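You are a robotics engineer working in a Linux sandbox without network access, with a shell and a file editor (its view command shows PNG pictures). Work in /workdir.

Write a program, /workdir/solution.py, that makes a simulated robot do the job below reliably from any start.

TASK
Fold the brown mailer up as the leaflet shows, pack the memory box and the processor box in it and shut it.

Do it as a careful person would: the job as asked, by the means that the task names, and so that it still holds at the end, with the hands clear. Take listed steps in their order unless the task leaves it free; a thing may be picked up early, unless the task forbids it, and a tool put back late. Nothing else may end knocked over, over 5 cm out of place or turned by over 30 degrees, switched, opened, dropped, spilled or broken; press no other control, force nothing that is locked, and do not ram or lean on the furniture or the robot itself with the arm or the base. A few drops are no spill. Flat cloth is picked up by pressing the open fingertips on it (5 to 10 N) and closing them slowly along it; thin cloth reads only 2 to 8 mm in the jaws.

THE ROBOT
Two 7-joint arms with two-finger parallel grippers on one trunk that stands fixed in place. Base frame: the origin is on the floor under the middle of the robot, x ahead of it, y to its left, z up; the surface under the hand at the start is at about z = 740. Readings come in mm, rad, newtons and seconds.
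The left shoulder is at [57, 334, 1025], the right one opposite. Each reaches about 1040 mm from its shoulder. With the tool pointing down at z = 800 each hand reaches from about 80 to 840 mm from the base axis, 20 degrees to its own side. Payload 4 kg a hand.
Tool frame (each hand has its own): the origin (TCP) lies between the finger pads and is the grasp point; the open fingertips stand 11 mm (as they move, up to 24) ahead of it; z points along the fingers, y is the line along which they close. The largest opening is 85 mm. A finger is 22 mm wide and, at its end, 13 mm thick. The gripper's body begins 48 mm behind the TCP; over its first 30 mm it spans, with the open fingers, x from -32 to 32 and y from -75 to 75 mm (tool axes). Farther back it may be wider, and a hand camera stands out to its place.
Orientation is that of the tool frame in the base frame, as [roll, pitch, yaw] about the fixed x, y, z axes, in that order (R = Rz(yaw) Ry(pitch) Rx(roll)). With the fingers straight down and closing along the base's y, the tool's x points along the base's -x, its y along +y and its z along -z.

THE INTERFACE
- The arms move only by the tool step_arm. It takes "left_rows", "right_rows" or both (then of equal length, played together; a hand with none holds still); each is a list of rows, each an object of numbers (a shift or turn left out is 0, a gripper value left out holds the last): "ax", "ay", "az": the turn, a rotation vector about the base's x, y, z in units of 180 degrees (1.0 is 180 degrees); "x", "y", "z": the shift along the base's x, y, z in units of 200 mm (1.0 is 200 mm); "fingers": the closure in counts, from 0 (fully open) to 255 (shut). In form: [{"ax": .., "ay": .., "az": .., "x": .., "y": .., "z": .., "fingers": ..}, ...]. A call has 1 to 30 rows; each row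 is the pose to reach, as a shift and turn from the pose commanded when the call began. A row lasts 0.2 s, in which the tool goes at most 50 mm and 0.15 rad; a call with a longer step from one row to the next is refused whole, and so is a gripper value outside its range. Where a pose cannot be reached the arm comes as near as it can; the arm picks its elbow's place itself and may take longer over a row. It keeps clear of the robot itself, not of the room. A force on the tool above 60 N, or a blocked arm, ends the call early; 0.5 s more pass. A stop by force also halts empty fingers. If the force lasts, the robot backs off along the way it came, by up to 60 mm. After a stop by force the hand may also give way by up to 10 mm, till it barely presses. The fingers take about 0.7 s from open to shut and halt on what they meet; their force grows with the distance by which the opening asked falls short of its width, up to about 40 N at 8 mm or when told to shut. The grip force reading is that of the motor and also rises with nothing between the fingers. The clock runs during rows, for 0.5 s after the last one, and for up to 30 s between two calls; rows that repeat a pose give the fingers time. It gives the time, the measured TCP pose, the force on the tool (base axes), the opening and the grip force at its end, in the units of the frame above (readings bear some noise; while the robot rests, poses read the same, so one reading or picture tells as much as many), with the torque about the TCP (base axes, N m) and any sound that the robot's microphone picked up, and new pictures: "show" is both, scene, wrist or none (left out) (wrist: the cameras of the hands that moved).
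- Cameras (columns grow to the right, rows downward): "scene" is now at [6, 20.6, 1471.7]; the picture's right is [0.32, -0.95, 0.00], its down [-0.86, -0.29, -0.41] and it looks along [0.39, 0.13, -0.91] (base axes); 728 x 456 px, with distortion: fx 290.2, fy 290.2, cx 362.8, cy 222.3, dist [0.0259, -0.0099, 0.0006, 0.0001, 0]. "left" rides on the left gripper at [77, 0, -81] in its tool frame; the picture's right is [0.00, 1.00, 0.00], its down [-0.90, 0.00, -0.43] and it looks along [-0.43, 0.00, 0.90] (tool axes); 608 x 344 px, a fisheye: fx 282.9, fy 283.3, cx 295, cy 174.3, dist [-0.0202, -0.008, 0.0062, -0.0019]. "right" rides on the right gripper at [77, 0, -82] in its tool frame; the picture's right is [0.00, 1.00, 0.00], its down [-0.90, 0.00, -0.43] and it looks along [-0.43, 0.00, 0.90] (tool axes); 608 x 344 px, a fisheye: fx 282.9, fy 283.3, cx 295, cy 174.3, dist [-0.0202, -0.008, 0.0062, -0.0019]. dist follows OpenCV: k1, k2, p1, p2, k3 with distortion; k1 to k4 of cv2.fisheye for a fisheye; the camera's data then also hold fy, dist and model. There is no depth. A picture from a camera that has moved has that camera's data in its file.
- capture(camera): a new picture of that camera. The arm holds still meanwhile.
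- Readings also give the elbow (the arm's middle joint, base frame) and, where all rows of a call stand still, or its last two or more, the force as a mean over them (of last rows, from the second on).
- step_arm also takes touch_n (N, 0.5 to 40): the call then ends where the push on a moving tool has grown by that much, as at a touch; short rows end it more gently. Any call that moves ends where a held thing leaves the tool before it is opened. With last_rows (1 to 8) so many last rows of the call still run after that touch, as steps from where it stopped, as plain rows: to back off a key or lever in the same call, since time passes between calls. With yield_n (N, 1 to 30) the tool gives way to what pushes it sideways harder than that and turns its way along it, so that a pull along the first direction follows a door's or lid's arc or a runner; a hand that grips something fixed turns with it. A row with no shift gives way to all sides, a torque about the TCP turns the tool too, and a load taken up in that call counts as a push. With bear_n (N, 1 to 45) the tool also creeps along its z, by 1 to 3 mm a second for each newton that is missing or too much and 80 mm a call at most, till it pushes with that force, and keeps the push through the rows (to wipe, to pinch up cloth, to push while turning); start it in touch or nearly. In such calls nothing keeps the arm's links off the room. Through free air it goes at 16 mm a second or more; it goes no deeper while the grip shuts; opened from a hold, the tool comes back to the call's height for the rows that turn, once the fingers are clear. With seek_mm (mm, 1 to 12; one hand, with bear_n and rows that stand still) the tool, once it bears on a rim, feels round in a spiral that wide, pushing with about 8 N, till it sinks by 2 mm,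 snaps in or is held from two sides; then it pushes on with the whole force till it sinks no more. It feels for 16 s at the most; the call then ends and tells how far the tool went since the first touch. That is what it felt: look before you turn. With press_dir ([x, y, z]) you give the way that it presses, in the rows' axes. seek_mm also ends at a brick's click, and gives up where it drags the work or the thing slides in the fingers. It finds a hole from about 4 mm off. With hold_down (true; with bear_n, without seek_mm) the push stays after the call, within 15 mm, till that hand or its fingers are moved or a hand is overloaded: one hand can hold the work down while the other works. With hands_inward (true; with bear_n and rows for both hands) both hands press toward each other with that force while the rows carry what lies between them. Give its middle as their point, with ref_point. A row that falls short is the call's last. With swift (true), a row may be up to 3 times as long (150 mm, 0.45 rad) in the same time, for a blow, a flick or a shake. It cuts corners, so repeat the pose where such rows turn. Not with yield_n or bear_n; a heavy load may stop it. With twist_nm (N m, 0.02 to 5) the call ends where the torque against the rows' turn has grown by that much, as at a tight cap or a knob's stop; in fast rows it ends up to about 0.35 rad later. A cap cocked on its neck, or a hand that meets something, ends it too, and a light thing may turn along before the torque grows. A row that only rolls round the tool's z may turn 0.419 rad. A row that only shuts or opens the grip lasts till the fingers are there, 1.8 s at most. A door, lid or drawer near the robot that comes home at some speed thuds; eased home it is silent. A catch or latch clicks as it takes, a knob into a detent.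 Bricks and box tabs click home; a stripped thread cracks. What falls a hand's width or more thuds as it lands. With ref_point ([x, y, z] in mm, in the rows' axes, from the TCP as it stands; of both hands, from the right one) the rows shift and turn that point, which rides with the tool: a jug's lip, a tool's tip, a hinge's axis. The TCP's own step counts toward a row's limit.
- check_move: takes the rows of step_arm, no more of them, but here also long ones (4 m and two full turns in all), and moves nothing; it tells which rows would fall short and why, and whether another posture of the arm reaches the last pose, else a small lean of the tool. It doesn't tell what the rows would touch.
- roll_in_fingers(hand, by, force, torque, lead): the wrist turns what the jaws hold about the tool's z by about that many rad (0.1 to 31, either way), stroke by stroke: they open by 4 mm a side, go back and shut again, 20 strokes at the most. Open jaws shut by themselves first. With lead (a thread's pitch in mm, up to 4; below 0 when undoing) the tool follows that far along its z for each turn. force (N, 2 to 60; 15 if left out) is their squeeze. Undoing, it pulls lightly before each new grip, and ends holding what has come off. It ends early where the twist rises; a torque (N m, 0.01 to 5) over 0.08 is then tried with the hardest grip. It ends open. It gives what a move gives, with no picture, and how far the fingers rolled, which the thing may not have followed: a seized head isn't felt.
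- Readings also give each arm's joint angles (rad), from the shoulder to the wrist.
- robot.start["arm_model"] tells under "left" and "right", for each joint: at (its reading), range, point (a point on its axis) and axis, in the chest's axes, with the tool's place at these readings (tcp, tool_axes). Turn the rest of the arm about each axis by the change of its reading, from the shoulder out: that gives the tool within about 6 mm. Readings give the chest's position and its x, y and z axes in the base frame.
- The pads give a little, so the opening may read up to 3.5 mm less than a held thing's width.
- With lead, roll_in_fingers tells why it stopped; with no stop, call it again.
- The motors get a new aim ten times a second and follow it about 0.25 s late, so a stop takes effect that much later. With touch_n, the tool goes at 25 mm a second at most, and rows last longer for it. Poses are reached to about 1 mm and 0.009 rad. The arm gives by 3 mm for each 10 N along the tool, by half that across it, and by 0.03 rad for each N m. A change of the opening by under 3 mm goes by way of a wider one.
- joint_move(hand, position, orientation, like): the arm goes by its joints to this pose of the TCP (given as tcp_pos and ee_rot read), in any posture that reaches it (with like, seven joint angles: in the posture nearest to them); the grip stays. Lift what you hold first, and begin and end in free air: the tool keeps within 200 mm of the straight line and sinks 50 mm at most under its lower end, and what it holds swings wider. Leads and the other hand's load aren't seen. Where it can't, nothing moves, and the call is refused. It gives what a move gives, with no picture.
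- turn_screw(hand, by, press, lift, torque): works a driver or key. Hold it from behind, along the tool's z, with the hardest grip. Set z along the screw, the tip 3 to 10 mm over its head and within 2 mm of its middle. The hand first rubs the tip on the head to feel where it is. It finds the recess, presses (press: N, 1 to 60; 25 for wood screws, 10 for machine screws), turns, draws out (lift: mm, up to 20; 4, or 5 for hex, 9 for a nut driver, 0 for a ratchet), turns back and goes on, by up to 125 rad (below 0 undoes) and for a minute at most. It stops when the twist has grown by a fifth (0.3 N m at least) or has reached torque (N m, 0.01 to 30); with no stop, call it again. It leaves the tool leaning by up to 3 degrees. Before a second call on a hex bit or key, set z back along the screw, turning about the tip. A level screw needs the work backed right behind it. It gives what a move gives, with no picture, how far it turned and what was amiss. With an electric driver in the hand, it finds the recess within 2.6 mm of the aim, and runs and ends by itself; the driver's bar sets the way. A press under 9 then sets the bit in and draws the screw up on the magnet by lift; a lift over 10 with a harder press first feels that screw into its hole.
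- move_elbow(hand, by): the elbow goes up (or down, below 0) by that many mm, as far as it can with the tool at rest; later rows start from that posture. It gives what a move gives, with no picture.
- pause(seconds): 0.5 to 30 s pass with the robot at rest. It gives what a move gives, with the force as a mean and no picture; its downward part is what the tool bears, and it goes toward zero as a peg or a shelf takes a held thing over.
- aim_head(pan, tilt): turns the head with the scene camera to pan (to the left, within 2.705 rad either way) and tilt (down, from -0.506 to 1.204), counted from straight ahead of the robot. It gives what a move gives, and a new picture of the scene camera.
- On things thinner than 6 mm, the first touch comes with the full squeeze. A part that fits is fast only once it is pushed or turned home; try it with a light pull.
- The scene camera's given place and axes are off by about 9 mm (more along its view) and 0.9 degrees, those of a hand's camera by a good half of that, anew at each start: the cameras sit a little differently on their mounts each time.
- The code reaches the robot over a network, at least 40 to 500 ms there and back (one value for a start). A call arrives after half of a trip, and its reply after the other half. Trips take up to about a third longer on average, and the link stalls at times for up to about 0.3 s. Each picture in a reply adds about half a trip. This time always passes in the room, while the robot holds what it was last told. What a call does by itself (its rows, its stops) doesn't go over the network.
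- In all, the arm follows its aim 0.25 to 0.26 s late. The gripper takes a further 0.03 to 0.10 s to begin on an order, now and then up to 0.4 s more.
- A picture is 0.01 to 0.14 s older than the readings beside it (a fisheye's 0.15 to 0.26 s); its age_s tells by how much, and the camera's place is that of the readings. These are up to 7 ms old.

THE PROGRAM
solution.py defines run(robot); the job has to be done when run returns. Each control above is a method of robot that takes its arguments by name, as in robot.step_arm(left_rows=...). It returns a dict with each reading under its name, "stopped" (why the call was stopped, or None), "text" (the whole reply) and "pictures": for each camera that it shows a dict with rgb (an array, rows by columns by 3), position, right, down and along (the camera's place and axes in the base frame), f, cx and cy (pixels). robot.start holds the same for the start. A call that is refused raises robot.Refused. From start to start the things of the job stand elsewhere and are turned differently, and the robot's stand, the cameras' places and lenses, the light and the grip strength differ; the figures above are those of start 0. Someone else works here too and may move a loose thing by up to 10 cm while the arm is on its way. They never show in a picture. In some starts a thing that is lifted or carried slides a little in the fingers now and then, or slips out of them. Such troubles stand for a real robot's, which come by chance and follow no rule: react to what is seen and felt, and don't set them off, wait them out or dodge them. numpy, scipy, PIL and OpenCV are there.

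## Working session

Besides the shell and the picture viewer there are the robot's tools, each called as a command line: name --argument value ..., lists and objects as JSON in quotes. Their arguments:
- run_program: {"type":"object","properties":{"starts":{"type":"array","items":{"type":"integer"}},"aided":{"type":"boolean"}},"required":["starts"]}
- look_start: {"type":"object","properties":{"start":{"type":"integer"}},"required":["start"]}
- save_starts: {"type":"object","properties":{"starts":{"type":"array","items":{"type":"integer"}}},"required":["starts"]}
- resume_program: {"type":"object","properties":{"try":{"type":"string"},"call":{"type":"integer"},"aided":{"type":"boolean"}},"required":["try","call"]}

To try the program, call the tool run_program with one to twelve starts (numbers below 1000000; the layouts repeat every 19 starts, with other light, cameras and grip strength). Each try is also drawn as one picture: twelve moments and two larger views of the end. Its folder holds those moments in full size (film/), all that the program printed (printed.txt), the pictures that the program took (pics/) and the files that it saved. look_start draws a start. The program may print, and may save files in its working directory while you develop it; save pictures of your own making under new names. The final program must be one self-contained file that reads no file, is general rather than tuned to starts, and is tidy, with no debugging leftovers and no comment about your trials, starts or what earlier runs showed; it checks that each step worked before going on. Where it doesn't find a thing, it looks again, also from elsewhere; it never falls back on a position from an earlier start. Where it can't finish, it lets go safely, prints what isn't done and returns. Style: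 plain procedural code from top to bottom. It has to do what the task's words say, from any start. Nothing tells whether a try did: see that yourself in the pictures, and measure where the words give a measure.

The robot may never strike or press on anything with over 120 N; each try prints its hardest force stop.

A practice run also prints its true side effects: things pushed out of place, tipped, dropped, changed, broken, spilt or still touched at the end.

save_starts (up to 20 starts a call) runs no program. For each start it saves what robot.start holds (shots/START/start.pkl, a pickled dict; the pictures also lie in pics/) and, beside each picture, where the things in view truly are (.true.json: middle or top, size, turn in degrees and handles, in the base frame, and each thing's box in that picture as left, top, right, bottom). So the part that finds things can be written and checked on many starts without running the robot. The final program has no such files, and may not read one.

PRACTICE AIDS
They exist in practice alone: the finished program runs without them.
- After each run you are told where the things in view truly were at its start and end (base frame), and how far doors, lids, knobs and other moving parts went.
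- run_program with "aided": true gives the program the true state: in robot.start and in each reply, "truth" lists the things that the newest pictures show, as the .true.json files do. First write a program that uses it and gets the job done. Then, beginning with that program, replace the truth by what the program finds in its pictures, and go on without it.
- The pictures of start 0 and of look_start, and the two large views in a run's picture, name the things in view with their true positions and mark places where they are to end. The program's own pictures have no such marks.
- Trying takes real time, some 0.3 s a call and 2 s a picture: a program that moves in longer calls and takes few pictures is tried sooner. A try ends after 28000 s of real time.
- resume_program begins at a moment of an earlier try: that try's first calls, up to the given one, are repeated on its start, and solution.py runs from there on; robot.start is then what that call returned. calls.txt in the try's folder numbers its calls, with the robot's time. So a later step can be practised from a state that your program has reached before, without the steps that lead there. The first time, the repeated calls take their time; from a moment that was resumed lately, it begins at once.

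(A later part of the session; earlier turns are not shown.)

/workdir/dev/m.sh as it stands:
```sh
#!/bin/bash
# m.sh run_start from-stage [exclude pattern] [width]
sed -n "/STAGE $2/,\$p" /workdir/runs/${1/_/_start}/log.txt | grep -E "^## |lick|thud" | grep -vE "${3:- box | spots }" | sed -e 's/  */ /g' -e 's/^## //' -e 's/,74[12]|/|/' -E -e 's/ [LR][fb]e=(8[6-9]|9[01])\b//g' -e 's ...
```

```bash
cd /workdir; for s in 42 46 51 32 8 19; do echo "=== $s"; bash dev/m.sh 080_$s 6 'arc|SEEN|raised|ear over' 150; done
```

```text
=== 42
STAGE 6 call 181 time 373.0
[199] stood L[-4.6 -3.5 30.3] (446,-130|-93,0) F=81 B=79 Lid=7 Row=64 Rwt=11 Riw=77
[201] laid L[-4.4 -3.3 29.6] (446,-130|-93,0) F=81 B=79 Lid=7 Rwt=11 Riw=85
[208] pushed 72.0 1.5 L[-5.8 -5.7 35.6] R[-4.8 1. 0. ] (446,-130|-93,1) F=81 B=80 Rwt=52 Riw=127
[212] ledge L[-6.1 -5.5 34.7] R[-1.2 -2.7 13.3] (446,-130|-93,0) F=81 B=81 Rwt=57 Riw=123
[215] 441.5 step_arm L tip[-76.1 0.8 53.1] F[-1.2 0.8 3.8] g3 heard: click
[216] squared L[-1.2 0.8 3.8] R[-2. -1.2 7.3] (447,-130|-93,0) F=89 Lfe=78 Lbe=77 Rwt=88 Riw=92
[217] pressed True L[-1.2 0.8 3.8] R[-2. -1.2 7.3] (447,-130|-93,0) F=89 Lfe=78 Lbe=76 Rwt=88 Riw=92
[221] top held True L[-0.1 -0.2 4.7] R[ 4.7 1.3 34.8] (446,-132|-93,0) Lfe=75 Lbe=73
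[256] stood R[ 1.8 0.2 33.9] (446,-131|-93,0) Lbe=92 Low=62 Lwt=11 Liw=82
[258] laid R[ 1.8 -0.2 34.4] (446,-131|-93,0) Lbe=92 Lwt=11 Liw=88
[261] pushed 70.5 1.5 L[ 4.3 -0.2 0.2] R[ 1.7 0.6 34. ] (446,-130|-93,0) F=89 Lwt=43 Liw=131
[268] pressed False L[-1.6 -3.5 22.8] R[ 0.8 -0.4 33.8] (446,-130|-93,0) F=89 Lwt=73 Liw=104
[272] pushed 73.5 2.5 L[ 4.4 1.9 -0.5] R[ 1. 1.1 33.8] (446,-130|-93,0) F=89 Lwt=63 Liw=117
[276] 557.5 step_arm L tip[-71.5 -5.8 18.9] F[ 1.5 -1.2 9.9] g0 heard: click
[277] pressed True L[ 1.5 -1.2 9.9] R[ 0.5 0.9 33.2] (446,-130|-93,0) F=89 Lwt=88 Liw=92
[281] top held True L[-0.7 0.6 36.1] R[ 0.2 1.3 33.5] (446,-130|-93,0)
STAGE 7 call 285 time 571.0
=== 46
STAGE 6 call 177 time 396.6
[195] stood L[-4. -3.3 30.1] (415,-130|-96,0) F=81 B=80 Lid=6 Lfe=92 Lbe=80 Row=63 Rwt=11 Riw=78
[197] laid L[-3.3 -3.4 29.8] (415,-130|-96,0) F=81 B=80 Lid=6 Lfe=92 Lbe=80 Rwt=11 Riw=87
[204] pushed 72.0 1.5 L[-6.4 -5.9 34.2] R[-5.2 1.6 0.3] (415,-130|-96,1) F=81 B=80 Lfe=92 Lbe=80 Rwt=54 Riw=126
[208] ledge L[-5.6 -3.9 33.3] R[-3.8 -3.1 15.4] (415,-130|-96,0) F=81 B=81 Lfe=92 Lbe=80 Rwt=58 Riw=122
[211] 473.1 step_arm L tip[-76. 0.9 53.5] F[-0.6 0.4 7.2] g5 heard: click
[212] squared L[-0.6 0.4 7.2] R[-2.1 0.1 10.1] (415,-131|-96,0) F=91 Lfe=85 Lbe=72 Rwt=89 Riw=92
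[213] pressed True L[-0.6 0.4 7.2] R[-2.1 0.1 10.1] (415,-131|-96,0) F=91 Lfe=85 Lbe=72 Rwt=89 Riw=92
[217] top held True L[-0.9 0.2 6.5] R[ 4.2 4.5 36.2] (415,-132|-96,0) Lfe=84 Lbe=70
[252] stood R[ 3.5 0.7 35.7] (414,-130|-96,0) Lfe=92 Low=63 Lwt=11 Liw=78
[254] laid R[ 3.2 1.3 36.4] (414,-130|-96,0) Lfe=92 Lwt=10 Liw=87
[257] pushed 70.5 1.5 L[ 5.1 -0.2 -1.2] R[ 2.2 0.9 35. ] (414,-129|-96,0) F=91 Lwt=44 Liw=131
[264] pressed False L[-0.7 -4.6 24.3] R[ 2.4 1.7 33.5] (414,-129|-96,0) F=91 Lwt=73 Liw=105
[269] pushed 75.0 2.5 L[ 5. 1. -1.9] R[ 2.3 0.6 35.6] (414,-129|-96,0) F=91 Lwt=64 Liw=116
[273] 599.4 step_arm L tip[-71.6 -5.4 19. ] F[ 2.9 -1. 9. ] g0 heard: click
[274] pressed True L[ 2.9 -1. 9. ] R[ 1.4 1.8 35.2] (414,-129|-96,0) F=91 Lwt=88 Liw=92
[278] top held True L[-2.1 0.9 35.3] R[ 0.2 1.3 34.4] (414,-129|-96,0)
STAGE 7 call 282 time 614.0
=== 51
STAGE 6 call 203 time 420.8
[221] stood L[-4.8 -3.6 29. ] (412,-132|-90,0) F=81 B=80 Lid=6 Row=59 Rwt=11 Riw=82
[223] laid L[-4.3 -3.9 29.7] (412,-132|-90,0) F=81 B=80 Lid=6 Row=84 Rwt=11 Riw=92
[231] pushed 73.5 1.5 L[-4.8 -4.7 34.6] R[-6.9 -1.1 -0.3] (413,-132|-90,1) F=81 B=81 Rwt=53 Riw=126
[235] ledge L[-4.2 -4.8 34.4] R[-5.7 -2. 13.5] (413,-133|-90,0) F=81 B=81 Rwt=62 Riw=118
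[238] 492.6 step_arm L tip[-76.5 1. 52.7] F[-1.7 -0.7 8.1] g5 heard: click
[239] squared L[-1.7 -0.7 8.1] R[-3.8 0.1 9.3] (413,-134|-90,0) F=89 Lfe=83 Lbe=79 Rwt=89 Riw=92
[240] pressed True L[-1.7 -0.7 8.1] R[-3.8 0.1 9.3] (413,-134|-90,0) F=89 Lfe=83 Lbe=79 Rwt=89 Riw=92
[244] top held True L[-1.3 -0.3 8.2] R[ 5.5 3. 36. ] (413,-134|-90,0) Lfe=82 Lbe=79
[279] stood R[ 1.5 1. 34.9] (412,-133|-90,0) Lbe=92 Low=61 Lwt=11 Liw=81
[281] laid R[ 1.4 1. 35.3] (412,-133|-90,0) Lbe=92 Low=87 Lwt=11 Liw=90
[284] pushed 70.5 1.5 L[ 4.5 0.2 -0.6] R[ 1. 1.2 35.1] (412,-133|-90,0) F=89 Lwt=40 Liw=133
[291] pressed False L[-2.5 -4.5 22.6] R[ 1.2 1.5 34.2] (412,-132|-90,0) F=89 Lwt=73 Liw=104
[295] pushed 73.5 2.5 L[ 4.2 0.6 -0.3] R[ 0.6 0.5 34.5] (412,-132|-90,0) F=89 Lwt=63 Liw=117
[299] 613.4 step_arm L tip[-71.7 -5.7 18.5] F[ 1.5 -2.9 9.9] g0 heard: click
[300] pressed True L[ 1.5 -2.9 9.9] R[ 0.1 0.6 35.1] (412,-132|-90,0) F=89 Lwt=89 Liw=92
[304] top held True L[ 0.6 2.6 36.4] R[-0.2 0.8 34.1] (412,-132|-90,0)
STAGE 7 call 308 time 627.5
=== 32
STAGE 6 call 204 time 444.7
[222] stood L[-4.1 -2.4 29.8] (411,-132|-90,0) F=83 B=80 Lid=6 Row=64 Rwt=11 Riw=77
[224] laid L[-3.8 -3.7 29.2] (411,-132|-90,0) F=83 B=80 Lid=6 Rwt=12 Riw=86
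[231] pushed 72.0 1.5 L[-5.3 -5. 34.1] R[-5.7 -0.9 0.8] (411,-132|-90,0) F=83 B=81 Rwt=53 Riw=126
[235] ledge L[-3.8 -3.2 34. ] R[-3.9 -2.3 11.7] (411,-132|-90,0) F=83 B=81 Rwt=61 Riw=119
[238] 527.7 step_arm L tip[-75.7 1.1 53.2] F[-1.2 0.5 7.2] g4 heard: click
[239] squared L[-1.2 0.5 7.2] R[-2.3 -0.7 9.2] (412,-133|-89,0) F=90 Lfe=79 Lbe=78 Rwt=89 Riw=91
[240] pressed True L[-1.2 0.5 7.2] R[-2.3 -0.7 9.2] (412,-133|-89,0) F=90 Lfe=79 Lbe=78 Rwt=89 Riw=91
[244] top held True L[-0.7 -0.1 6.7] R[ 4.5 2.9 35.6] (412,-133|-90,0) Lfe=78 Lbe=78
[279] stood R[ 2.2 0.5 36.4] (411,-132|-90,0) Lbe=93 Low=62 Lwt=11 Liw=81
[281] laid R[ 2.8 -0.2 35.7] (411,-132|-90,0) Lbe=93 Low=88 Lwt=10 Liw=90
[285] pushed 72.0 1.5 L[4.9 0.6 0.3] R[ 2.7 -0.8 36.3] (411,-131|-90,0) F=90 Lwt=49 Liw=129
[289] 640.5 step_arm L tip[-70.9 -5.2 18.6] F[ 0.8 -2.5 12.1] g0 heard: click
[290] pressed True L[ 0.8 -2.5 12.1] R[ 1.5 -1.1 34.4] (411,-131|-90,0) F=90 Lwt=91 Liw=90
[294] top held True L[-1.1 2.3 36.8] R[ 0.5 0.5 34.7] (411,-131|-90,0)
STAGE 7 call 298 time 655.6
=== 8
STAGE 6 call 178 time 360.3
[198] stood L[-4.3 -3.6 29.5] (410,-128|-94,0) F=79 B=80 Lid=7 Rfe=82 Row=62 Rwt=13 Riw=78
[200] laid L[-4. -3.5 29.3] (410,-128|-94,0) F=79 B=80 Lid=7 Rwt=13 Riw=85
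[207] pushed 72.0 3.5 L[-5.6 -4.8 35.8] R[-5.5 0.2 1.5] (410,-129|-94,1) F=80 B=80 Rwt=53 Riw=126
[211] ledge L[-4.9 -3.4 34.9] R[-0.7 -2.2 12.8] (410,-129|-94,0) F=81 B=81 Rwt=55 Riw=124
[214] 442.6 step_arm L tip[-76.9 1. 53.5] F[-1. -0.4 8.4] g6 heard: click
[215] squared L[-1. -0.4 8.4] R[-2.6 0. 7.5] (410,-129|-94,0) F=88 Lfe=80 Lbe=77 Rwt=89 Riw=91
[216] pressed True L[-1. -0.4 8.4] R[-2.6 0. 7.5] (410,-129|-94,0) F=88 Lfe=80 Lbe=77 Rwt=89 Riw=91
[220] top held True L[0. 0.9 6.9] R[ 4.2 4.8 36. ] (410,-130|-94,0) Lfe=80 Lbe=77
[255] stood R[ 2.3 0.6 32.8] (409,-128|-95,0) Lbe=94 Low=66 Lwt=12 Liw=74
[257] laid R[ 1.7 1. 33.4] (409,-128|-95,0) Lbe=94 Lwt=11 Liw=85
[262] pushed 73.5 3.5 L[4.8 1.5 0.1] R[ 0.5 1.1 34.7] (409,-128|-95,0) F=88 Lwt=52 Liw=127
[266] 544.0 step_arm L tip[-71.1 -6.9 18.5] F[ 1.1 -2.1 11.3] g0 heard: click
[267] pressed True L[ 1.1 -2.1 11.3] R[ 0.5 2.3 34.4] (409,-128|-95,0) F=88 Lwt=89 Liw=92
[271] top held True L[-1.7 3.8 36.2] R[ 1.5 2.1 33.9] (409,-127|-95,0)
STAGE 7 call 275 time 557.1
=== 19
STAGE 6 call 189 time 409.7
[207] stood L[-3.7 -4. 29.3] (421,-131|-89,0) F=81 B=80 Lid=6 Lfe=82 Row=64 Rwt=13 Riw=76
[209] laid L[-3.5 -3.8 30.6] (421,-131|-89,0) F=81 B=80 Lid=6 Lfe=82 Rwt=13 Riw=86
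[216] pushed 72.0 2.5 L[-4.7 -4.1 34.2] R[-4.2 1.4 -0.4] (421,-131|-89,0) F=81 B=80 Lfe=82 Rwt=53 Riw=126
[220] ledge L[-5.4 -3.4 34.3] R[-3.1 -3. 11.8] (421,-131|-89,0) F=81 B=81 Lfe=82 Rwt=56 Riw=124
[224] squared L[-0.9 0.8 8.8] R[-2.5 -0.6 8.3] (421,-132|-89,0) F=86 Lfe=78 Lbe=82 Rwt=84 Riw=96
[234] pushed 82.5 2.5 L[-0.6 0.2 4.4] (422,-144|-89,1) F=89 Lfe=60 Lbe=61 Rwt=69 Riw=111
[239] 504.6 step_arm R tip[82.3 -5.6 17.2] F[ 0.1 -3. 20.5] g0 heard: click
[240] pressed True L[-1.2 -0.2 3.5] R[ 0.1 -3. 20.5] (422,-145|-89,0) F=89 Lfe=58 Lbe=59
[244] top held True L[-0.4 0.1 4.2] R[ 4.2 0.9 34.7] (422,-145|-89,0) Lfe=58 Lbe=59
[279] stood R[ 2.8 0.4 34.4] (421,-143|-89,0) Lbe=93 Low=60 Lwt=14 Liw=80
[281] laid R[ 1.7 0.9 33.9] (421,-143|-89,0) Lbe=93 Low=83 Lwt=13 Liw=90
[286] pushed 73.5 2.5 L[ 4.2 0.6 -0.3] R[ 0.9 -0.5 34.6] (421,-143|-89,0) F=89 Lwt=52 Liw=128
[290] 616.0 step_arm L tip[-71.2 -6.3 18.7] F[ 1.7 -2.5 9.6] g0 heard: click
[291] pressed True L[ 1.7 -2.5 9.6] R[-0.7 0.7 33.3] (421,-143|-90,0) F=89 Lwt=90 Liw=91
[295] top held True L[ 0.2 3.4 37.1] R[ 0.7 1.4 32.3] (421,-143|-90,0)
STAGE 7 call 299 time 630.7
```

```bash
cd /workdir; for s in 21 25 11 4 0 1; do echo "=== $s"; bash dev/m.sh 080_$s 6 'arc|raised|ear over' 150 | head -42; done
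```

```text
=== 21
STAGE 6 call 211 time 491.9
[226] SEEN right 0.91 (485,-133,-97) err(-1,-1,0)/103 Riw=23/23
[229] stood L[-4.8 -4.1 29. ] (487,-132|-97,0) F=80 B=80 Lid=5 Lfe=103 Rbe=84 Row=60 Rwt=11 Riw=80
[231] laid L[-4.7 -4.3 28.9] (487,-132|-97,0) F=80 B=80 Lid=5 Lfe=103 Row=84 Rwt=11 Riw=91
[237] pushed 70.5 2.5 L[-5.7 -6.7 34.6] R[-5.4 0.3 0.5] (487,-132,743|-97,1) F=81 B=81 Lfe=103 Rwt=53 Riw=127
[241] ledge L[-4.9 -6.3 33.3] R[-2.9 -3.5 10.4] (487,-132|-97,0) F=81 B=81 Lfe=103 Rwt=56 Riw=124
[245] squared L[-1.3 -1.4 2.9] R[-2.2 -0.7 7.3] (489,-134|-98,0) F=86 Lfe=103 Lbe=78 Rwt=86 Riw=94
[255] pushed 82.5 2.5 (488,-148|-98,0) F=86 Lfe=103 Lbe=66 Rwt=75 Riw=104
[258] 583.8 step_arm R tip[81.9 -5.2 18.4] F[-0.3 -1.9 6.9] g0 heard: click
[259] pressed True R[-0.3 -1.9 6.9] (488,-148|-98,0) F=86 Lfe=103 Lbe=66 Rwt=89 Riw=90
[263] top held True R[ 4.6 0.6 34.7] (489,-148|-99,0) Lfe=103 Lbe=70
[266] SEEN left 0.94 (488,-148,-99) err(-1,-0,0)
[280] SEEN left 0.94 (488,-147,-99) err(-1,-0,-0) F=88/86 B=90/91/87/88
[295] SEEN left 0.96 (488,-148,-99) err(-1,-1,-0)/103 Liw=27/30
[298] stood R[ 1.8 1.8 33. ] (489,-147|-99,0) Lfe=103 Lbe=92 Low=61 Lwt=12 Liw=81
[300] laid R[ 3.2 0.8 33.6] (489,-147|-99,0) Lfe=103 Lbe=92 Low=84 Lwt=12 Liw=90
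[304] pushed 72.0 2.5 L[ 4.1 -0.3 -1.4] R[ 1.1 0.1 34.4] (489,-145|-99,0) F=88 Lwt=44 Liw=131 Rwt=98
[312] pressed False L[-1.8 -6.6 24.2] R[ 0.8 2.2 35.5] (489,-145|-99,0) F=88 Lwt=73 Liw=106 Rwt=98 Riw=82
[317] pushed 75.0 5 L[4.5 0.4 0.6] R[-1. 0.6 35. ] (489,-145|-99,0) F=88 Lwt=63 Liw=117 Rwt=98 Riw=82
[322] 718.0 step_arm L tip[-72.7 -5.6 17.8] F[ 2. -3. 12.5] g0 heard: click
[323] pressed True L[ 2. -3. 12.5] R[ 0.4 1. 35.5] (489,-145|-99,0) F=88 Lwt=90 Liw=91 Rwt=98 Riw=82
[327] top held True L[-3.4 -3.2 36. ] R[-1.1 0.4 33.6] (489,-145|-99,0) Rwt=98 Riw=82
[331] SEEN left 0.94 (488,-144,-99) err(-1,1,-0)
STAGE 7 call 331 time 732.8
=== 25
STAGE 6 call 215 time 427.7
[230] SEEN right 0.84 (409,-127,-94) err(0,-0,0) Riw=22/22
[233] stood L[-4.3 -2.7 29.2] (409,-128|-94,0) F=82 B=79 Lid=6 Row=56 Rwt=11 Riw=86
[235] laid L[-5. -4.3 29.4] (409,-128|-94,0) F=82 B=79 Lid=6 Row=78 Rwt=10 Riw=95
[241] pushed 70.5 5 L[ 9.6 0.2 33.4] R[-28.4 -7.8 46.6] (412,-135|-93,0) F=82 Lid=6 Row=80 Rwt=3 Riw=113
[243] TROUBLE the right hand was stopped: stopped in row 3 (right hand): the force on the tool passed its limit at 62 N (the readings are from after t
[249] SEEN right 0.90 (413,-135,-93) err(1,1,0) Row=43/47 Rwt=26/1 Riw=43/65
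[254] SEEN right 0.89 (413,-136,-93) err(0,0,0) Rwt=26/1 Riw=41/65
[257] stood L[-6.9 -5.4 29.6] (413,-137|-93,0) F=83 B=83 Lid=6 Row=72 Rwt=3 Riw=78
[259] laid L[-7.4 -5.4 31. ] (413,-137|-93,0) F=83 B=83 Lid=6 Row=81 Rwt=6 Riw=98
[271] pushed 79.5 5 L[ 5.6 -1.5 34.3] R[-5.6 0.8 -0.6] (415,-143|-93,1) F=86 B=85 Rwt=53 Riw=127
[275] ledge L[ 6.4 -1. 34.5] R[-5. -2.3 10.2] (415,-143|-93,0) F=86 B=85 Rwt=84 Riw=96
[276] 534.6 step_arm L tip[-120.9 -13. 46.6] F[ 0.1 -0.2 -0.6] g0 heard: click
[279] squared R[-1.2 -1. 10.6] (418,-146|-94,1) F=86 Rwt=88 Riw=92
[280] pressed True R[-1.2 -1. 10.6] (418,-146|-94,1) F=86 Rwt=88 Riw=92
[284] top held True R[ 4.8 0.6 35.2] (418,-146|-94,0)
[287] SEEN left 0.91 (419,-146,-94) err(1,-0,0)
[301] SEEN left 0.90 (418,-146,-94) err(0,-1,-0) F=86/86 B=84/85/89/87
[316] SEEN left 0.91 (419,-146,-94) err(1,-1,-0) Liw=23/28 Rbe=83/90
[319] stood R[ 1.7 0.7 34.3] (418,-145|-94,0) Low=63 Lwt=11 Liw=79
[321] laid R[ 0.8 1.4 33.6] (418,-145|-94,0) Lwt=11 Liw=86
[325] pushed 72.0 5 L[ 4.3 -0.1 -0.9] R[ 1.6 0.1 33.8] (418,-145|-94,0) F=86 Lwt=47 Liw=130
[329] 642.1 step_arm L tip[-70.9 -5.1 18.1] F[ 0.7 -0.7 9.9] g0 heard: click
[330] pressed True L[ 0.7 -0.7 9.9] R[ 1.4 1.6 33.7] (418,-145|-94,0) F=86 Lwt=89 Liw=91
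[334] top held True L[-0.8 1.5 34.7] R[ 0.4 1.5 32.4] (418,-145|-94,0)
[338] SEEN left 0.92 (418,-144,-94) err(0,1,-0) Rbe=82/90
STAGE 7 call 338 time 655.4
=== 11
STAGE 6 call 208 time 433.6
[223] SEEN right 0.89 (412,-129,-90) err(1,0,-0)/74 Riw=26/26
[226] stood L[-4.1 -1.5 29.7] (411,-129|-90,0) F=80 B=79 Lid=6 Rfe=83 Row=64 Rwt=11 Riw=78
[228] laid L[-3.6 -3.5 29.3] (411,-129|-90,0) F=80 B=79 Lid=6 Rwt=11 Riw=88
[234] pushed 70.5 5 L[-5.3 -3.7 34.5] R[-4.1 0.9 0.1] (411,-129|-90,1) F=80 B=80 Rwt=51 Riw=127
[238] ledge L[-4.7 -3.4 34.9] R[-4.4 -2. 12.8] (411,-129|-90,0) F=81 B=81 Rwt=54 Riw=125
[242] squared (410,-174|-88,0) F=81 B=81 Row=52 Riw=73
[252] pushed 82.5 5 (410,-174|-88,0) F=81 B=81 Row=52 Rwt=27 Riw=73
[261] pressed False R[1.2 0.2 6.2] (410,-174|-88,0) F=81 B=81 Row=52 Riw=73
[271] pushed 82.5 2.5 (409,-173|-88,0) F=81 B=81 Row=51 Rwt=27 Riw=73
[280] pressed False R[ 0.7 -1.2 5.6] (409,-173|-88,0) F=81 B=81 Row=51 Rwt=27 Riw=73
[290] pushed 82.5 1 (409,-173|-88,0) F=81 B=81 Row=51 Rwt=27 Riw=73
[299] pressed False R[ 2.1 -1.1 5.9] (409,-173|-88,0) F=81 B=81 Row=51 Rwt=27 Riw=72
[301] TROUBLE the right side wall did not lock (409,-173|-88,0) F=81 B=81 Lid=6 Tk=-20 Riw=72
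[306] SEEN right 0.28 (408,-112,-88) err(-1,61,-0) Row=0/51 Rwt=5/27 Riw=27/72
[308] SEEN right 0.87 (410,-173,-88) err(1,0,-0) Row=49/51 Rwt=35/27 Riw=54/72
[313] SEEN right 0.87 (410,-173,-88) err(1,1,-0) Riw=55/72
[316] stood L[-7.9 -4.8 29.2] (410,-174|-88,0) F=81 B=81 Lid=6 Row=87 Rwt=27 Riw=72
[318] laid L[-7.1 -4.1 29.7] (410,-174|-88,0) F=70 B=69 Lid=6 Rfe=156 Rbe=156 Row=120 Rwt=32 Riw=55
[324] pushed 70.5 5 L[ 1.4 -2.6 35.4] R[-26.5 -7.6 46.7] (412,-180|-88,0) F=63 B=55 Rfe=167 Rbe=164 Row=119 Rwt=160 Riw=-50
[326] TROUBLE the right hand was stopped: stopped in row 4 (right hand): the force on the tool passed its limit at 63 N (the readings are from after t
[332] SEEN right 0.90 (413,-181,-88) err(1,0,0)/98/96 Row=73/74 Rwt=32/90 Riw=55/-4
[337] SEEN right 0.86 (414,-182,-88) err(1,0,0)/98/96 Rwt=33/90 Riw=55/-4
[340] stood L[-7.8 -5.1 29.3] (413,-182|-88,0) F=73 B=66 Rfe=99 Rbe=96 Row=85 Rwt=83 Riw=-4
[342] laid L[-7.6 -4.3 29.9] R[0.2 2.1 1.9] (413,-182|-88,0) F=75 B=74 Lid=6 Rfe=151 Rbe=150 Row=111 Rwt=76
[356] pushed 82.5 5 L[-6.2 -4.6 34.5] (414,-183|-88,0) F=70 B=64 Rfe=138 Rbe=134 Row=41 Rwt=132 Riw=31
[365] ledge L[-6.9 -4. 33.6] R[ 0.6 -0.8 8.2] (414,-183|-88,0) F=72 B=67 Rfe=120 Rbe=106 Row=4 Rwt=146 Riw=35
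[369] squared L[-0.2 -0.7 4.7] R[ 1.5 -0.7 8. ] (414,-183|-88,0) F=90 Lfe=71 Lbe=68 Rfe=153 Rbe=112 Row=4 Rwt=145 Riw=35
[379] pushed 82.5 5 L[-1.6 0.4 4.4] (411,-185,743|-90,1) Lfe=71 Lbe=66 Rfe=125 Rbe=121 Row=17 Rwt=130 Riw=37
[388] pressed False L[-1.1 0. 4.9] R[2.4 0.1 7.6] (410,-185|-90,0) F=91 Lfe=68 Lbe=64 Rfe=139 Rbe=124 Row=5 Rwt=145 Riw=36
[398] pushed 82.5 2.5 L[-0.5 -0.1 3.6] (409,-186|-91,0) Lfe=67 Lbe=62 Rfe=120 Rbe=114 Row=15 Rwt=125 Riw=34
[407] pressed False L[-0.6 0.2 2.7] R[ 1.8 -1.2 10.4] (409,-186|-90,0) F=92 Lfe=67 Lbe=58 Rfe=133 Rbe=125 Row=4 Rwt=145 Riw=35
[417] pushed 82.5 1 L[-0.5 -0.4 3.8] (408,-187|-90,0) Lfe=66 Lbe=57 Rfe=123 Rbe=116 Row=15 Rwt=130 Riw=36
[426] pressed False L[1.6 0.3 2.4] R[ 2.3 -2.5 12.9] (408,-187|-90,0) B=87 Lfe=66 Lbe=56 Rfe=125 Rbe=124 Rwt=146 Riw=34
[428] TROUBLE the right side wall did not lock (407,-187,743|-91,2) Lid=5 Tk=-21 Lfe=65 Lbe=56 Rfe=100 Rbe=98 Riw=8
[433] SEEN right 0.67 (408,-185,-91) err(1,2,-0)/72/69/100/98 Row=24/23 Rwt=30/90 Riw=69/8
[438] SEEN right 0.87 (408,-186,-91) err(1,1,-0)/72/69/100/98 Riw=68/8
[441] stood L[-9.2 -4.4 29.7] (408,-188|-91,0) F=90 B=86 Lid=5 Lfe=72 Lbe=69 Rfe=100 Rbe=98 Row=88 Rwt=90 Riw=8
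[443] laid L[-8.1 -5. 30.1] R[2.4 0.7 8.3] (408,-188|-91,0) F=90 B=92 Lid=-4 Lfe=72 Lbe=69 Rfe=100 Rbe=146 Row=83 Rwt=86 Riw=18
[448] TROUBLE the right hand was stopped: stopped in row 10 (right hand): the force on the tool passed its limit at 61 N (the readings are from after 
[454] SEEN right 0.90 (410,-187,-91) err(1,1,-0)/72/69/100/98 Row=35/36 Rwt=31/84 Riw=66/8
[459] SEEN right 0.84 (411,-188,-91) err(2,1,-0)/72/69/100/98 Rwt=31/84 Riw=64/8
=== 4
STAGE 6 call 176 time 353.9
[191] SEEN right 0.89 (439,-128,-92) err(-0,1,0) Riw=26/26
[194] stood L[-5.3 -2.9 28.6] (439,-129|-92,0) F=81 B=79 Lid=7 Row=61 Rwt=11 Riw=82
[196] laid L[-3.8 -3.9 29.1] (439,-129|-92,0) F=81 B=79 Lid=7 Row=86 Rwt=11 Riw=92
[203] pushed 72.0 -2 L[-5.7 -4.6 33.6] R[-7.5 -0.5 -0.3] (439,-129|-92,0) F=81 B=80 Rwt=51 Riw=126
[207] ledge L[-4.1 -3.6 33. ] R[-5.2 -2.9 13.2] (439,-129|-92,0) F=81 B=81 Rwt=55 Riw=123
[211] squared L[-2.1 0.5 6.7] R[-4.6 -0.3 11.2] (440,-130|-92,0) F=86 Lfe=81 Lbe=78 Rwt=74 Riw=105
[221] pushed 82.5 -2 L[-0.7 0.6 2.6] (439,-143|-92,1) F=90 Lfe=62 Lbe=58 Rwt=59 Riw=118
[226] pressed False R[-0.1 -4.9 22.9] (439,-143|-92,0) F=91 Lfe=61 Lbe=56 Rwt=74 Riw=102
[236] pushed 82.5 2.5 (440,-155|-90,0) F=91 Lfe=55 Lbe=48 Row=88 Rwt=57 Riw=100
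[245] TROUBLE the right side wall did not come up R[-0.9 -0.4 4.8] (439,-156|-91,0) F=90 Lfe=54 Lbe=48 Rwt=58 Riw=106
[250] SEEN right 0.44 (436,-142,-90) err(-0,36,-0) B=81/91 Row=43/89 Rwt=39/56 Riw=48/73
[252] SEEN right 0.04 (524,-125,-133) err(88,53,-43) F=82/89 B=81/91 Row=0/89 Rwt=4/56 Riw=25/73
[254] SEEN right 0.49 (436,-154,-91) err(-0,24,-1) Row=58/89 Rwt=41/56 Riw=50/73
=== 0
STAGE 6 call 190 time 365.5
[205] SEEN right 0.85 (422,-129,-91) err(1,-0,0) Riw=23/23
[208] stood L[-4.4 -2.8 30. ] (422,-129|-91,0) F=81 B=79 Lid=7 Row=61 Rwt=11 Riw=81
[210] laid L[-4.8 -4.4 30.5] (422,-129|-91,0) F=81 B=79 Lid=7 Row=88 Rwt=11 Riw=88
[216] pushed 70.5 0 L[-4.6 -4.1 34.2] R[-6.9 -0.7 0. ] (422,-129|-91,0) F=81 B=80 Rwt=49 Riw=128
[219] TROUBLE test L[-3.8 -4.9 34.3] (422,-129|-91,0) Lid=7 Row=51 Rwt=25 Riw=73
[225] SEEN right 0.91 (422,-129,-91) err(-0,0,0) Row=50/51 Rwt=29/25 Riw=52/73
[230] SEEN right 0.86 (422,-129,-91) err(-0,0,0) Riw=54/73
[233] stood L[-6.9 -5.3 30.9] (422,-130|-91,0) F=81 B=80 Lid=7 Row=88 Rwt=25 Riw=73
[235] laid L[-5.9 -5.9 30.8] (422,-130|-91,0) F=69 B=67 Lid=7 Rfe=140 Rbe=138 Row=112 Rwt=30 Riw=64
[241] pushed 70.5 1.5 L[ 2.8 -2.6 33.5] R[-17.5 0.5 2.3] (424,-135|-91,0) F=73 B=67 Rwt=37 Riw=115
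[243] ledge L[ 4.3 -1.5 33.2] R[-14.7 -1.7 11.5] (424,-135|-91,0) F=74 B=67 Rwt=39 Riw=115
[247] squared (422,-174|-89,0) F=74 B=67 Row=63 Rwt=25 Riw=73
[257] pushed 82.5 1.5 (422,-174|-89,0) F=74 B=67 Row=63 Rwt=25 Riw=73
[266] pressed False R[ 2.3 -0.9 7. ] (422,-174|-89,0) F=74 B=67 Row=63 Rwt=25 Riw=73
[276] pushed 82.5 2.5 (423,-173|-89,0) F=74 B=68 Row=63 Rwt=25 Riw=73
[285] pressed False R[-1.4 -1.5 6.8] (423,-173|-89,0) F=74 B=68 Row=63 Rwt=25 Riw=73
[295] pushed 82.5 5 (422,-173|-89,0) F=74 B=68 Row=63 Rwt=25 Riw=73
[304] pressed False R[ 1.3 -1.2 7.4] (423,-173|-89,0) F=74 B=68 Row=63 Rwt=25 Riw=73
[314] pushed 82.5 1 (423,-172|-89,0) F=74 B=68 Row=62 Rwt=25 Riw=73
[323] TROUBLE the right side wall did not come up R[-1.6 0.5 4.1] (423,-172|-89,0) F=74 B=68 Row=62 Rwt=25 Riw=73
[328] SEEN right 0.31 (420,-144,-90) err(-2,29,-1) Row=58/62 Rwt=29/25 Riw=54/73
[330] SEEN right 0.90 (422,-173,-90) err(-0,0,-1) Row=61/62 Rwt=28/25 Riw=54/73
[335] SEEN right 0.87 (422,-173,-90) err(-0,-0,-1) Riw=54/73
[338] stood L[-8.1 -5.9 30.6] (423,-174|-89,0) F=74 B=68 Lid=7 Row=86 Rwt=25 Riw=73
[340] laid L[-7.6 -4.5 28.7] R[2.8 0.2 1.1] (423,-174|-89,0) F=70 B=68 Lid=7 Rfe=157 Rbe=151 Row=120 Rwt=28 Riw=58
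[354] pushed 82.5 1.5 L[ 2.7 -3.3 35.6] (425,-180|-89,0) F=44 B=36 Rfe=150 Rbe=145 Row=135 Rwt=19 Riw=57
[362] ledge L[ 2.3 -2.8 35.1] R[-2.3 0. 12.5] (425,-180|-89,0) F=30 B=30 Rfe=172 Rbe=172 Row=166 Rwt=10 Riw=16
[366] squared R[-1.5 -0.1 11.7] (425,-181|-89,0) F=24 B=24 Rfe=172 Rbe=172 Row=168 Rwt=11 Riw=12
[376] pushed 82.5 1.5 (425,-180|-89,0) F=30 B=24 Rfe=172 Rbe=171 Row=166 Rwt=12 Riw=14
[385] pressed False R[-0.3 -3.8 17.5] (425,-180|-89,0) F=24 B=24 Rfe=172 Rbe=172 Row=168 Rwt=12 Riw=10
[395] pushed 82.5 2.5 (425,-178|-89,0) F=30 B=24 Rfe=172 Rbe=171 Row=166 Rwt=13 Riw=13
[404] pressed False R[ 0.6 -1.9 16.2] (425,-178|-89,0) F=24 B=24 Rfe=172 Rbe=172 Row=168 Rwt=13 Riw=10
[414] pushed 82.5 5 (424,-175|-89,0) F=30 B=24 Rfe=172 Rbe=171 Row=166 Rwt=13 Riw=13
[423] pressed False R[ 1.1 -3. 15.6] (424,-175|-89,0) F=24 B=24 Rfe=172 Rbe=172 Row=168 Rwt=13 Riw=10
[433] pushed 82.5 1 (423,-172|-90,0) F=30 B=24 Rfe=172 Rbe=171 Row=166 Rwt=13 Riw=13
[442] ledge R[ 1.8 -1.3 14.4] (424,-172|-90,0) F=24 B=24 Rfe=172 Rbe=172 Row=168 Rwt=13 Riw=10
[445] squared R[ 1.8 -1. 14.6] (424,-172|-89,0) F=24 B=24 Rfe=172 Rbe=172 Row=168 Rwt=13 Riw=10
[455] pushed 82.5 1 (423,-169|-90,0) F=30 B=24 Rfe=172 Rbe=171 Row=166 Rwt=13 Riw=13
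[464] pressed False R[ 0.1 -0.6 13. ] (423,-169|-90,0) F=27 B=24 Rfe=172 Rbe=171 Row=167 Rwt=13 Riw=12
[474] pushed 82.5 2 (423,-167|-90,0) F=29 B=24 Rfe=172 Rbe=171 Row=166 Rwt=13 Riw=13
[483] pressed False R[-0. -1.1 8.1] (423,-167|-90,0) F=29 B=24 Rfe=172 Rbe=171 Row=166 Rwt=13 Riw=12
=== 1
STAGE 6 call 196 time 402.9
[211] SEEN right 0.91 (415,-132,-90) err(1,1,-0) Riw=23/23
[214] stood L[-4.1 -4.3 29.4] (414,-133|-90,0) F=80 B=79 Lid=7 Rfe=83 Row=64 Rwt=11 Riw=77
[216] laid L[-4.8 -3.2 29.5] (414,-133|-90,0) F=80 B=79 Lid=7 Rwt=11 Riw=87
[222] pushed 70.5 0 L[-6. -4.9 34.7] R[-5.4 0.5 0.3] (414,-133|-90,0) F=80 B=80 Rwt=50 Riw=128
[226] TROUBLE test L[-5. -5.5 33.7] (414,-133|-90,0) Lid=7 Row=52 Rwt=26 Riw=73
[232] SEEN right 0.93 (415,-133,-90) err(1,0,-0) Row=49/52 Rwt=36/26 Riw=52/73
[237] SEEN right 0.89 (415,-133,-90) err(0,-0,-0) Rwt=36/26 Riw=52/73
[240] stood L[-7.1 -5.8 29.4] (415,-134|-90,0) F=80 B=80 Lid=7 Row=87 Rwt=26 Riw=73
[242] laid L[-7.7 -4.9 29.7] R[0.9 1. 3.1] (415,-134|-90,0) F=70 B=69 Lid=7 Rfe=155 Rbe=153 Row=120 Rwt=30 Riw=57
[248] pushed 70.5 1.5 L[ 1.3 -3.8 35.9] R[-22.1 -5.1 43.3] (418,-139|-90,0) F=68 B=58 Rfe=170 Rbe=168 Row=115 Rwt=165 Riw=-49
[250] ledge L[ 1.2 -2.6 35.5] R[-21.4 -5.7 46.6] (418,-139|-90,0) F=68 B=58 Rfe=170 Rbe=168 Row=115 Rwt=167 Riw=-51
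[254] squared (414,-178|-89,0) F=73 B=65 Rfe=101 Rbe=100 Row=74
[264] pushed 82.5 1.5 (414,-178|-89,0) F=73 B=65 Rfe=100 Rbe=99 Row=60
[273] TROUBLE the right side wall did not come up R[ 0.3 -0.5 4. ] (414,-178|-89,0) F=73 B=65 Rfe=100 Rbe=99 Row=60
[278] SEEN right 0.34 (412,-157,-89) err(-2,21,-0)/100/99 Row=57/60 Rwt=35/95 Riw=52/1
[280] SEEN right 0.89 (413,-178,-89) err(-1,0,0)/100/99 Row=58/60 Rwt=36/95 Riw=53/1
[285] SEEN right 0.88 (414,-179,-89) err(0,0,0)/100/99 Rwt=37/95 Riw=54/1
[288] stood L[-8.7 -4.4 29.3] (415,-180|-89,0) F=75 B=65 Rfe=106 Rbe=102 Row=88 Rwt=81
[290] laid L[-8.1 -5.2 28.5] (415,-180|-89,0) F=74 B=73 Lid=7 Rfe=153 Rbe=152 Row=113 Rwt=78 Riw=-3
[304] pushed 82.5 1.5 L[-7.3 -4.6 34.6] (415,-181|-89,0) F=71 B=64 Rfe=138 Rbe=134 Row=40 Rwt=135 Riw=29
[313] ledge L[-5.5 -4.4 34.2] R[ 2.7 -1. 13.2] (415,-181|-89,0) F=73 B=66 Rfe=119 Rbe=103 Rwt=146 Riw=34
[317] squared L[1.9 0.2 6.9] R[ 1.8 -2.7 13.9] (415,-181|-89,0) F=89 Lfe=83 Lbe=82 Rfe=156 Rbe=108 Rwt=147 Riw=34
[327] pushed 82.5 1.5 L[-1. 0.7 6.9] (414,-181|-90,0) Lfe=82 Lbe=81 Rfe=128 Rbe=124 Row=17 Rwt=134 Riw=36
[336] pressed False L[-0.3 0. 5.9] R[ 2.6 -0.3 12.7] (413,-181|-90,0) F=90 Lfe=82 Lbe=81 Rfe=143 Rbe=113 Rwt=146 Riw=34
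[346] pushed 82.5 2.5 L[-0.5 -0.1 6.1] (412,-181|-90,0) Lfe=82 Lbe=80 Rfe=124 Rbe=124 Row=17 Rwt=135 Riw=36
[355] pressed False L[ 0.6 -0.1 5.8] R[ 0.2 -2.6 13.2] (412,-181|-91,0) F=90 Lfe=82 Lbe=80 Rfe=134 Rbe=118 Rwt=146 Riw=35
[365] pushed 82.5 5 L[-0.5 0. 6.9] (412,-181|-91,0) Lfe=82 Lbe=80 Rfe=126 Rbe=124 Row=16 Rwt=132 Riw=34
[374] pressed False L[-0.7 0.1 6.2] R[ 0.9 -2.3 15.1] (412,-181|-91,0) F=90 Lfe=81 Lbe=78 Rfe=141 Rbe=121 Row=4 Rwt=145 Riw=36
[384] pushed 82.5 1 L[-0.6 0.3 5.7] (411,-181|-91,0) Lfe=81 Lbe=78 Rfe=115 Rbe=114 Row=13 Rwt=132 Riw=34
[393] ledge L[-1. 0.3 6. ] R[ 1.3 -0.2 10.3] (411,-181|-91,0) F=90 Lfe=81 Lbe=77 Rfe=127 Rbe=118 Rwt=146 Riw=34
[396] squared L[-0.9 -0.1 6.2] R[ 0.4 -0. 10.2] (411,-181|-91,0) F=91 Lfe=77 Lbe=74 Rfe=129 Rbe=117 Rwt=146 Riw=34
[406] pushed 82.5 1 L[-0.4 0.2 6. ] (411,-181|-92,0) Lfe=77 Lbe=74 Rfe=121 Rbe=114 Row=14 Rwt=130 Riw=31
[415] pressed False L[ 0.2 -0.2 5.5] R[ 0.8 -1.1 10.6] (411,-181|-92,0) F=91 Lfe=76 Lbe=73 Rfe=128 Rbe=119 Rwt=146 Riw=34
[425] pushed 82.5 2 L[-0.5 -0.1 4.6] (411,-182|-92,0) Lfe=76 Lbe=73 Rfe=119 Rbe=114 Row=14 Rwt=129 Riw=31
[434] pressed False L[-0.5 0.4 5. ] R[ 0.4 -1.3 10.4] (411,-182|-92,0) F=91 Lfe=75 Lbe=72 Rfe=128 Rbe=122 Rwt=146 Riw=35
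[444] pushed 82.5 4 L[-1.2 0. 5.5] (410,-182|-92,0) Lfe=75 Lbe=72 Rfe=121 Rbe=116 Row=15 Rwt=129 Riw=31
[453] pressed False L[-0.6 0.1 4.3] R[ 1.2 -0. 10.2] (410,-182|-92,0) F=92 Lfe=74 Lbe=66 Rfe=135 Rbe=124 Row=3 Rwt=146 Riw=35
[455] TROUBLE the right side wall did not lock L[-0.8 1.1 4.4] (409,-182|-92,1) F=92 Lid=5 Tk=-21 Lfe=75 Lbe=66 Rfe=112 Rbe=107
[460] SEEN right 0.69 (411,-170,-92) err(1,1,-1)/72/70/101/100 Row=22/18 Rwt=38/95 Riw=63/8
[465] SEEN right 0.88 (411,-170,-92) err(1,1,-1)/72/70/101/100 Riw=64/8
[468] stood L[-7.8 -5.1 28.4] R[0.2 2.6 3.8] (410,-172|-91,0) F=90 B=86 Lid=5 Lfe=72 Lbe=70 Rfe=101 Rbe=100 Row=77 Rwt=103 Riw=-4
```

```bash
cd /workdir; sed -n '/^\[231\]/,/^\[244\]/p' runs/080_start25/log.txt | cut -c1-210; echo; sed -n '/^\[197\]/,/^\[216\]/p' runs/080_start42/log.txt | cut -c1-170; grep -h "## .* laid" runs/078_*/log.txt | sed -E 's/.*\) //; s/[LR][fb]e=[0-9-]+ //g; s/(F|B|Lid|Tk)=[0-9-]+ //g'
```

```text
[231] 455.4 step_arm R tip[219.3  -0.4  11.9] F[-0.4 -0.  -0.3] g0 
[232] 462.8 step_arm R tip[83.5 -6.4 73.8] F[ 1.  -0.1  0.4] g0 
[233]  capture TRUE (409,-128,741|-94,0) F=82 B=79 Lid=6 Lfe=87 Lbe=88 Rfe=88 Rbe=87 Row=56 Rwt=11 Riw=86 taken
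## [233] stood L[-4.3 -2.7 29.2]  (409,-128,741|-94,0) F=82 B=79 Lid=6 Lfe=87 Lbe=88 Rfe=88 Rbe=87 Row=56 Rwt=11 Riw=86
[234] 464.8 step_arm R tip[47.1 -6.1 65.5] F[-0.2  0.4  0.2] g0 
[235]  capture TRUE (409,-128,741|-94,0) F=82 B=79 Lid=6 Lfe=87 Lbe=88 Rfe=88 Rbe=87 Row=78 Rwt=10 Riw=95 taken
## [235] laid L[-5.  -4.3 29.4]  (409,-128,741|-94,0) F=82 B=79 Lid=6 Lfe=87 Lbe=88 Rfe=88 Rbe=87 Row=78 Rwt=10 Riw=95
[236] 467.7 step_arm L tip[-16.6  -9.4  80.2] F[-0.9  0.7  0.4] g0 
[237] 470.1 step_arm L tip[-121.1  -12.8   12.2] F[-0.6  0.7 -0.2] g0 
[238] 472.1 step_arm L tip[-121.2  -13.2    7.8] F[-5.4 -3.9 35.1] g0 
[239] 475.9 step_arm R tip[45.5 -2.2 48.6] F[-30.8  -8.1  42.6] g0 
[240] 477.3 step_arm R tip[50.7 -1.7 48.9] F[-28.4  -7.8  46.6] g0 
[241]  capture TRUE (412,-135,741|-93,0) F=82 Lid=6 Lfe=87 Lbe=88 Rfe=87 Rbe=90 Row=80 Rwt=3 Riw=113 taken
## [241] pushed 70.5 5 L[ 9.6  0.2 33.4] R[-28.4  -7.8  46.6]  (412,-135,741|-93,0) F=82 Lid=6 Lfe=87 Lbe=88 Rfe=87 Rbe=90 Row=80 Rwt=3 Riw=113
[242] 478.5 step_arm R tip[49.3 -1.  49. ] F[-1.1 -1.1  4.8] g0 stopped in row 3 (right hand): the force on the tool passed its limit at 62 N (the readings are from after the stop); the commanded pose is now th
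[243]  capture TRUE (412,-135,741|-93,0) F=82 Lid=6 Lfe=87 Lbe=88 Rfe=90 Rbe=88 Row=81 Rwt=6 Riw=110 taken
## [243] TROUBLE the right hand was stopped: stopped in row 3 (right hand): the force on the tool passed its limit at 62 N (the readings are from after the stop); the commanded pose is now the measured one L[-2
[244] 480.4 step_arm R tip[ 47.9 -10.3 147. ] F[-0.9 -0.4 -0.8] g0 

[197] 401.9 step_arm R tip[220.8   0.   10.8] F[ 0.9 -0.4  0.2] g0 
[198] 409.5 step_arm R tip[83.1 -5.7 74. ] F[ 0.3 -0.4  0.9] g0 
[199]  capture TRUE (446,-130,741|-93,0) F=81 B=79 Lid=7 Lfe=86 Lbe=86 Rfe=86 Rbe=87 Row=64 Rwt=11 Riw=77 taken
## [199] stood L[-4.6 -3.5 30.3]  (446,-130,741|-93,0) F=81 B=79 Lid=7 Lfe=86 Lbe=86 Rfe=86 Rbe=87 Row=64 Rwt=11 Riw=77
[200] 411.6 step_arm R tip[45.1 -5.4 65.1] F[-1.   0.9  1.5] g0 
[201]  capture TRUE (446,-130,741|-93,0) F=81 B=79 Lid=7 Lfe=86 Lbe=86 Rfe=90 Rbe=90 Row=90 Rwt=11 Riw=85 taken
## [201] laid L[-4.4 -3.3 29.6]  (446,-130,741|-93,0) F=81 B=79 Lid=7 Lfe=86 Lbe=86 Rfe=90 Rbe=90 Row=90 Rwt=11 Riw=85
[202] 413.7 step_arm L tip[-15.5 -10.9  79.8] F[ 0.5 -1.2  0.3] g0 
[203] 416.9 step_arm L tip[-121.5  -11.4   12.4] F[-0.3 -0.2 -0.4] g0 
[204] 418.9 step_arm L tip[-121.4  -11.7    7.6] F[-5.5 -6.8 34.7] g0 
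[205] 422.6 step_arm R tip[64.5 -5.7 26.7] F[-2.6  0.1 -0.2] g0 
[206] 424.1 step_arm R tip[68.3 -5.6 25.2] F[-3.6 -0.1  0. ] g0 
[207] 425.3 step_arm R tip[69.2 -5.7 25.2] F[-4.8  1.   0. ] g0 
[208]  capture TRUE (446,-130,742|-93,1) F=81 B=80 Lfe=86 Lbe=86 Rfe=90 Rbe=90 Row=90 Rwt=52 Riw=127 taken
## [208] pushed 72.0 1.5 L[-5.8 -5.7 35.6] R[-4.8  1.   0. ]  (446,-130,742|-93,1) F=81 B=80 Lfe=86 Lbe=86 Rfe=90 Rbe=90 Row=90 Rwt=52 Riw=127
[209] 427.0 step_arm R tip[69.8 -5.5 22.9] F[-3.7 -0.3  2.7] g0 
[210] 428.4 step_arm R tip[69.9 -5.5 21.9] F[-2.3 -0.2  6. ] g0 
[211] 429.9 step_arm R tip[70.1 -5.6 21.4] F[-1.2 -2.7 13.3] g0 
[212]  capture TRUE (446,-130,741|-93,0) F=81 B=81 Lfe=86 Lbe=86 Rfe=90 Rbe=90 Row=90 Rwt=57 Riw=123 taken
## [212] ledge L[-6.1 -5.5 34.7] R[-1.2 -2.7 13.3]  (446,-130,741|-93,0) F=81 B=81 Lfe=86 Lbe=86 Rfe=90 Rbe=90 Row=90 Rwt=57 Riw=123
[213] 431.9 step_arm L tip[-121.9  -11.1   46.8] F[-0.4  1.  -0.5] g0 
[214] 435.0 step_arm L tip[-71.2   0.5  71.5] F[-0.1 -0.  -0.6] g47 
[215] 441.5 step_arm L tip[-76.1   0.8  53.1] F[-1.2  0.8  3.8] g3 heard: click
[216]  capture TRUE (447,-130,741|-93,0) F=89 Lfe=78 Lbe=77 Rfe=89 Rbe=89 Row=90 Rwt=88 Riw=92 taken
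Row=92 Rwt=17 Riw=81
Low=90 Lwt=17 Liw=82 Row=90 Rwt=97 Riw=83
Row=91 Rwt=13 Riw=84
Low=90 Lwt=13 Liw=84 Row=90 Rwt=97 Riw=83
Row=91 Rwt=14 Riw=84
Low=88 Lwt=11 Liw=87 Row=90 Rwt=97 Riw=83
Row=90 Rwt=13 Riw=85
Low=90 Lwt=14 Liw=84 Row=90 Rwt=97 Riw=83
Row=91 Rwt=15 Riw=82
Low=88 Lwt=14 Liw=87 Row=90 Rwt=97 Riw=83
Row=91 Rwt=13 Riw=85
Low=90 Lwt=15 Liw=82 Row=90 Rwt=97 Riw=83
Row=90 Rwt=13 Riw=87
Low=90 Lwt=15 Liw=85 Row=90 Rwt=97 Riw=83
Row=91 Rwt=16 Riw=81
Low=69 Lwt=106 Liw=-4 Row=90 Rwt=97 Riw=83
Row=90 Rwt=12 Riw=84
Low=90 Lwt=12 Liw=83 Row=90 Rwt=97 Riw=83
Row=90 Rwt=14 Riw=84
Low=89 Lwt=13 Liw=85 Row=90 Rwt=97 Riw=83
```

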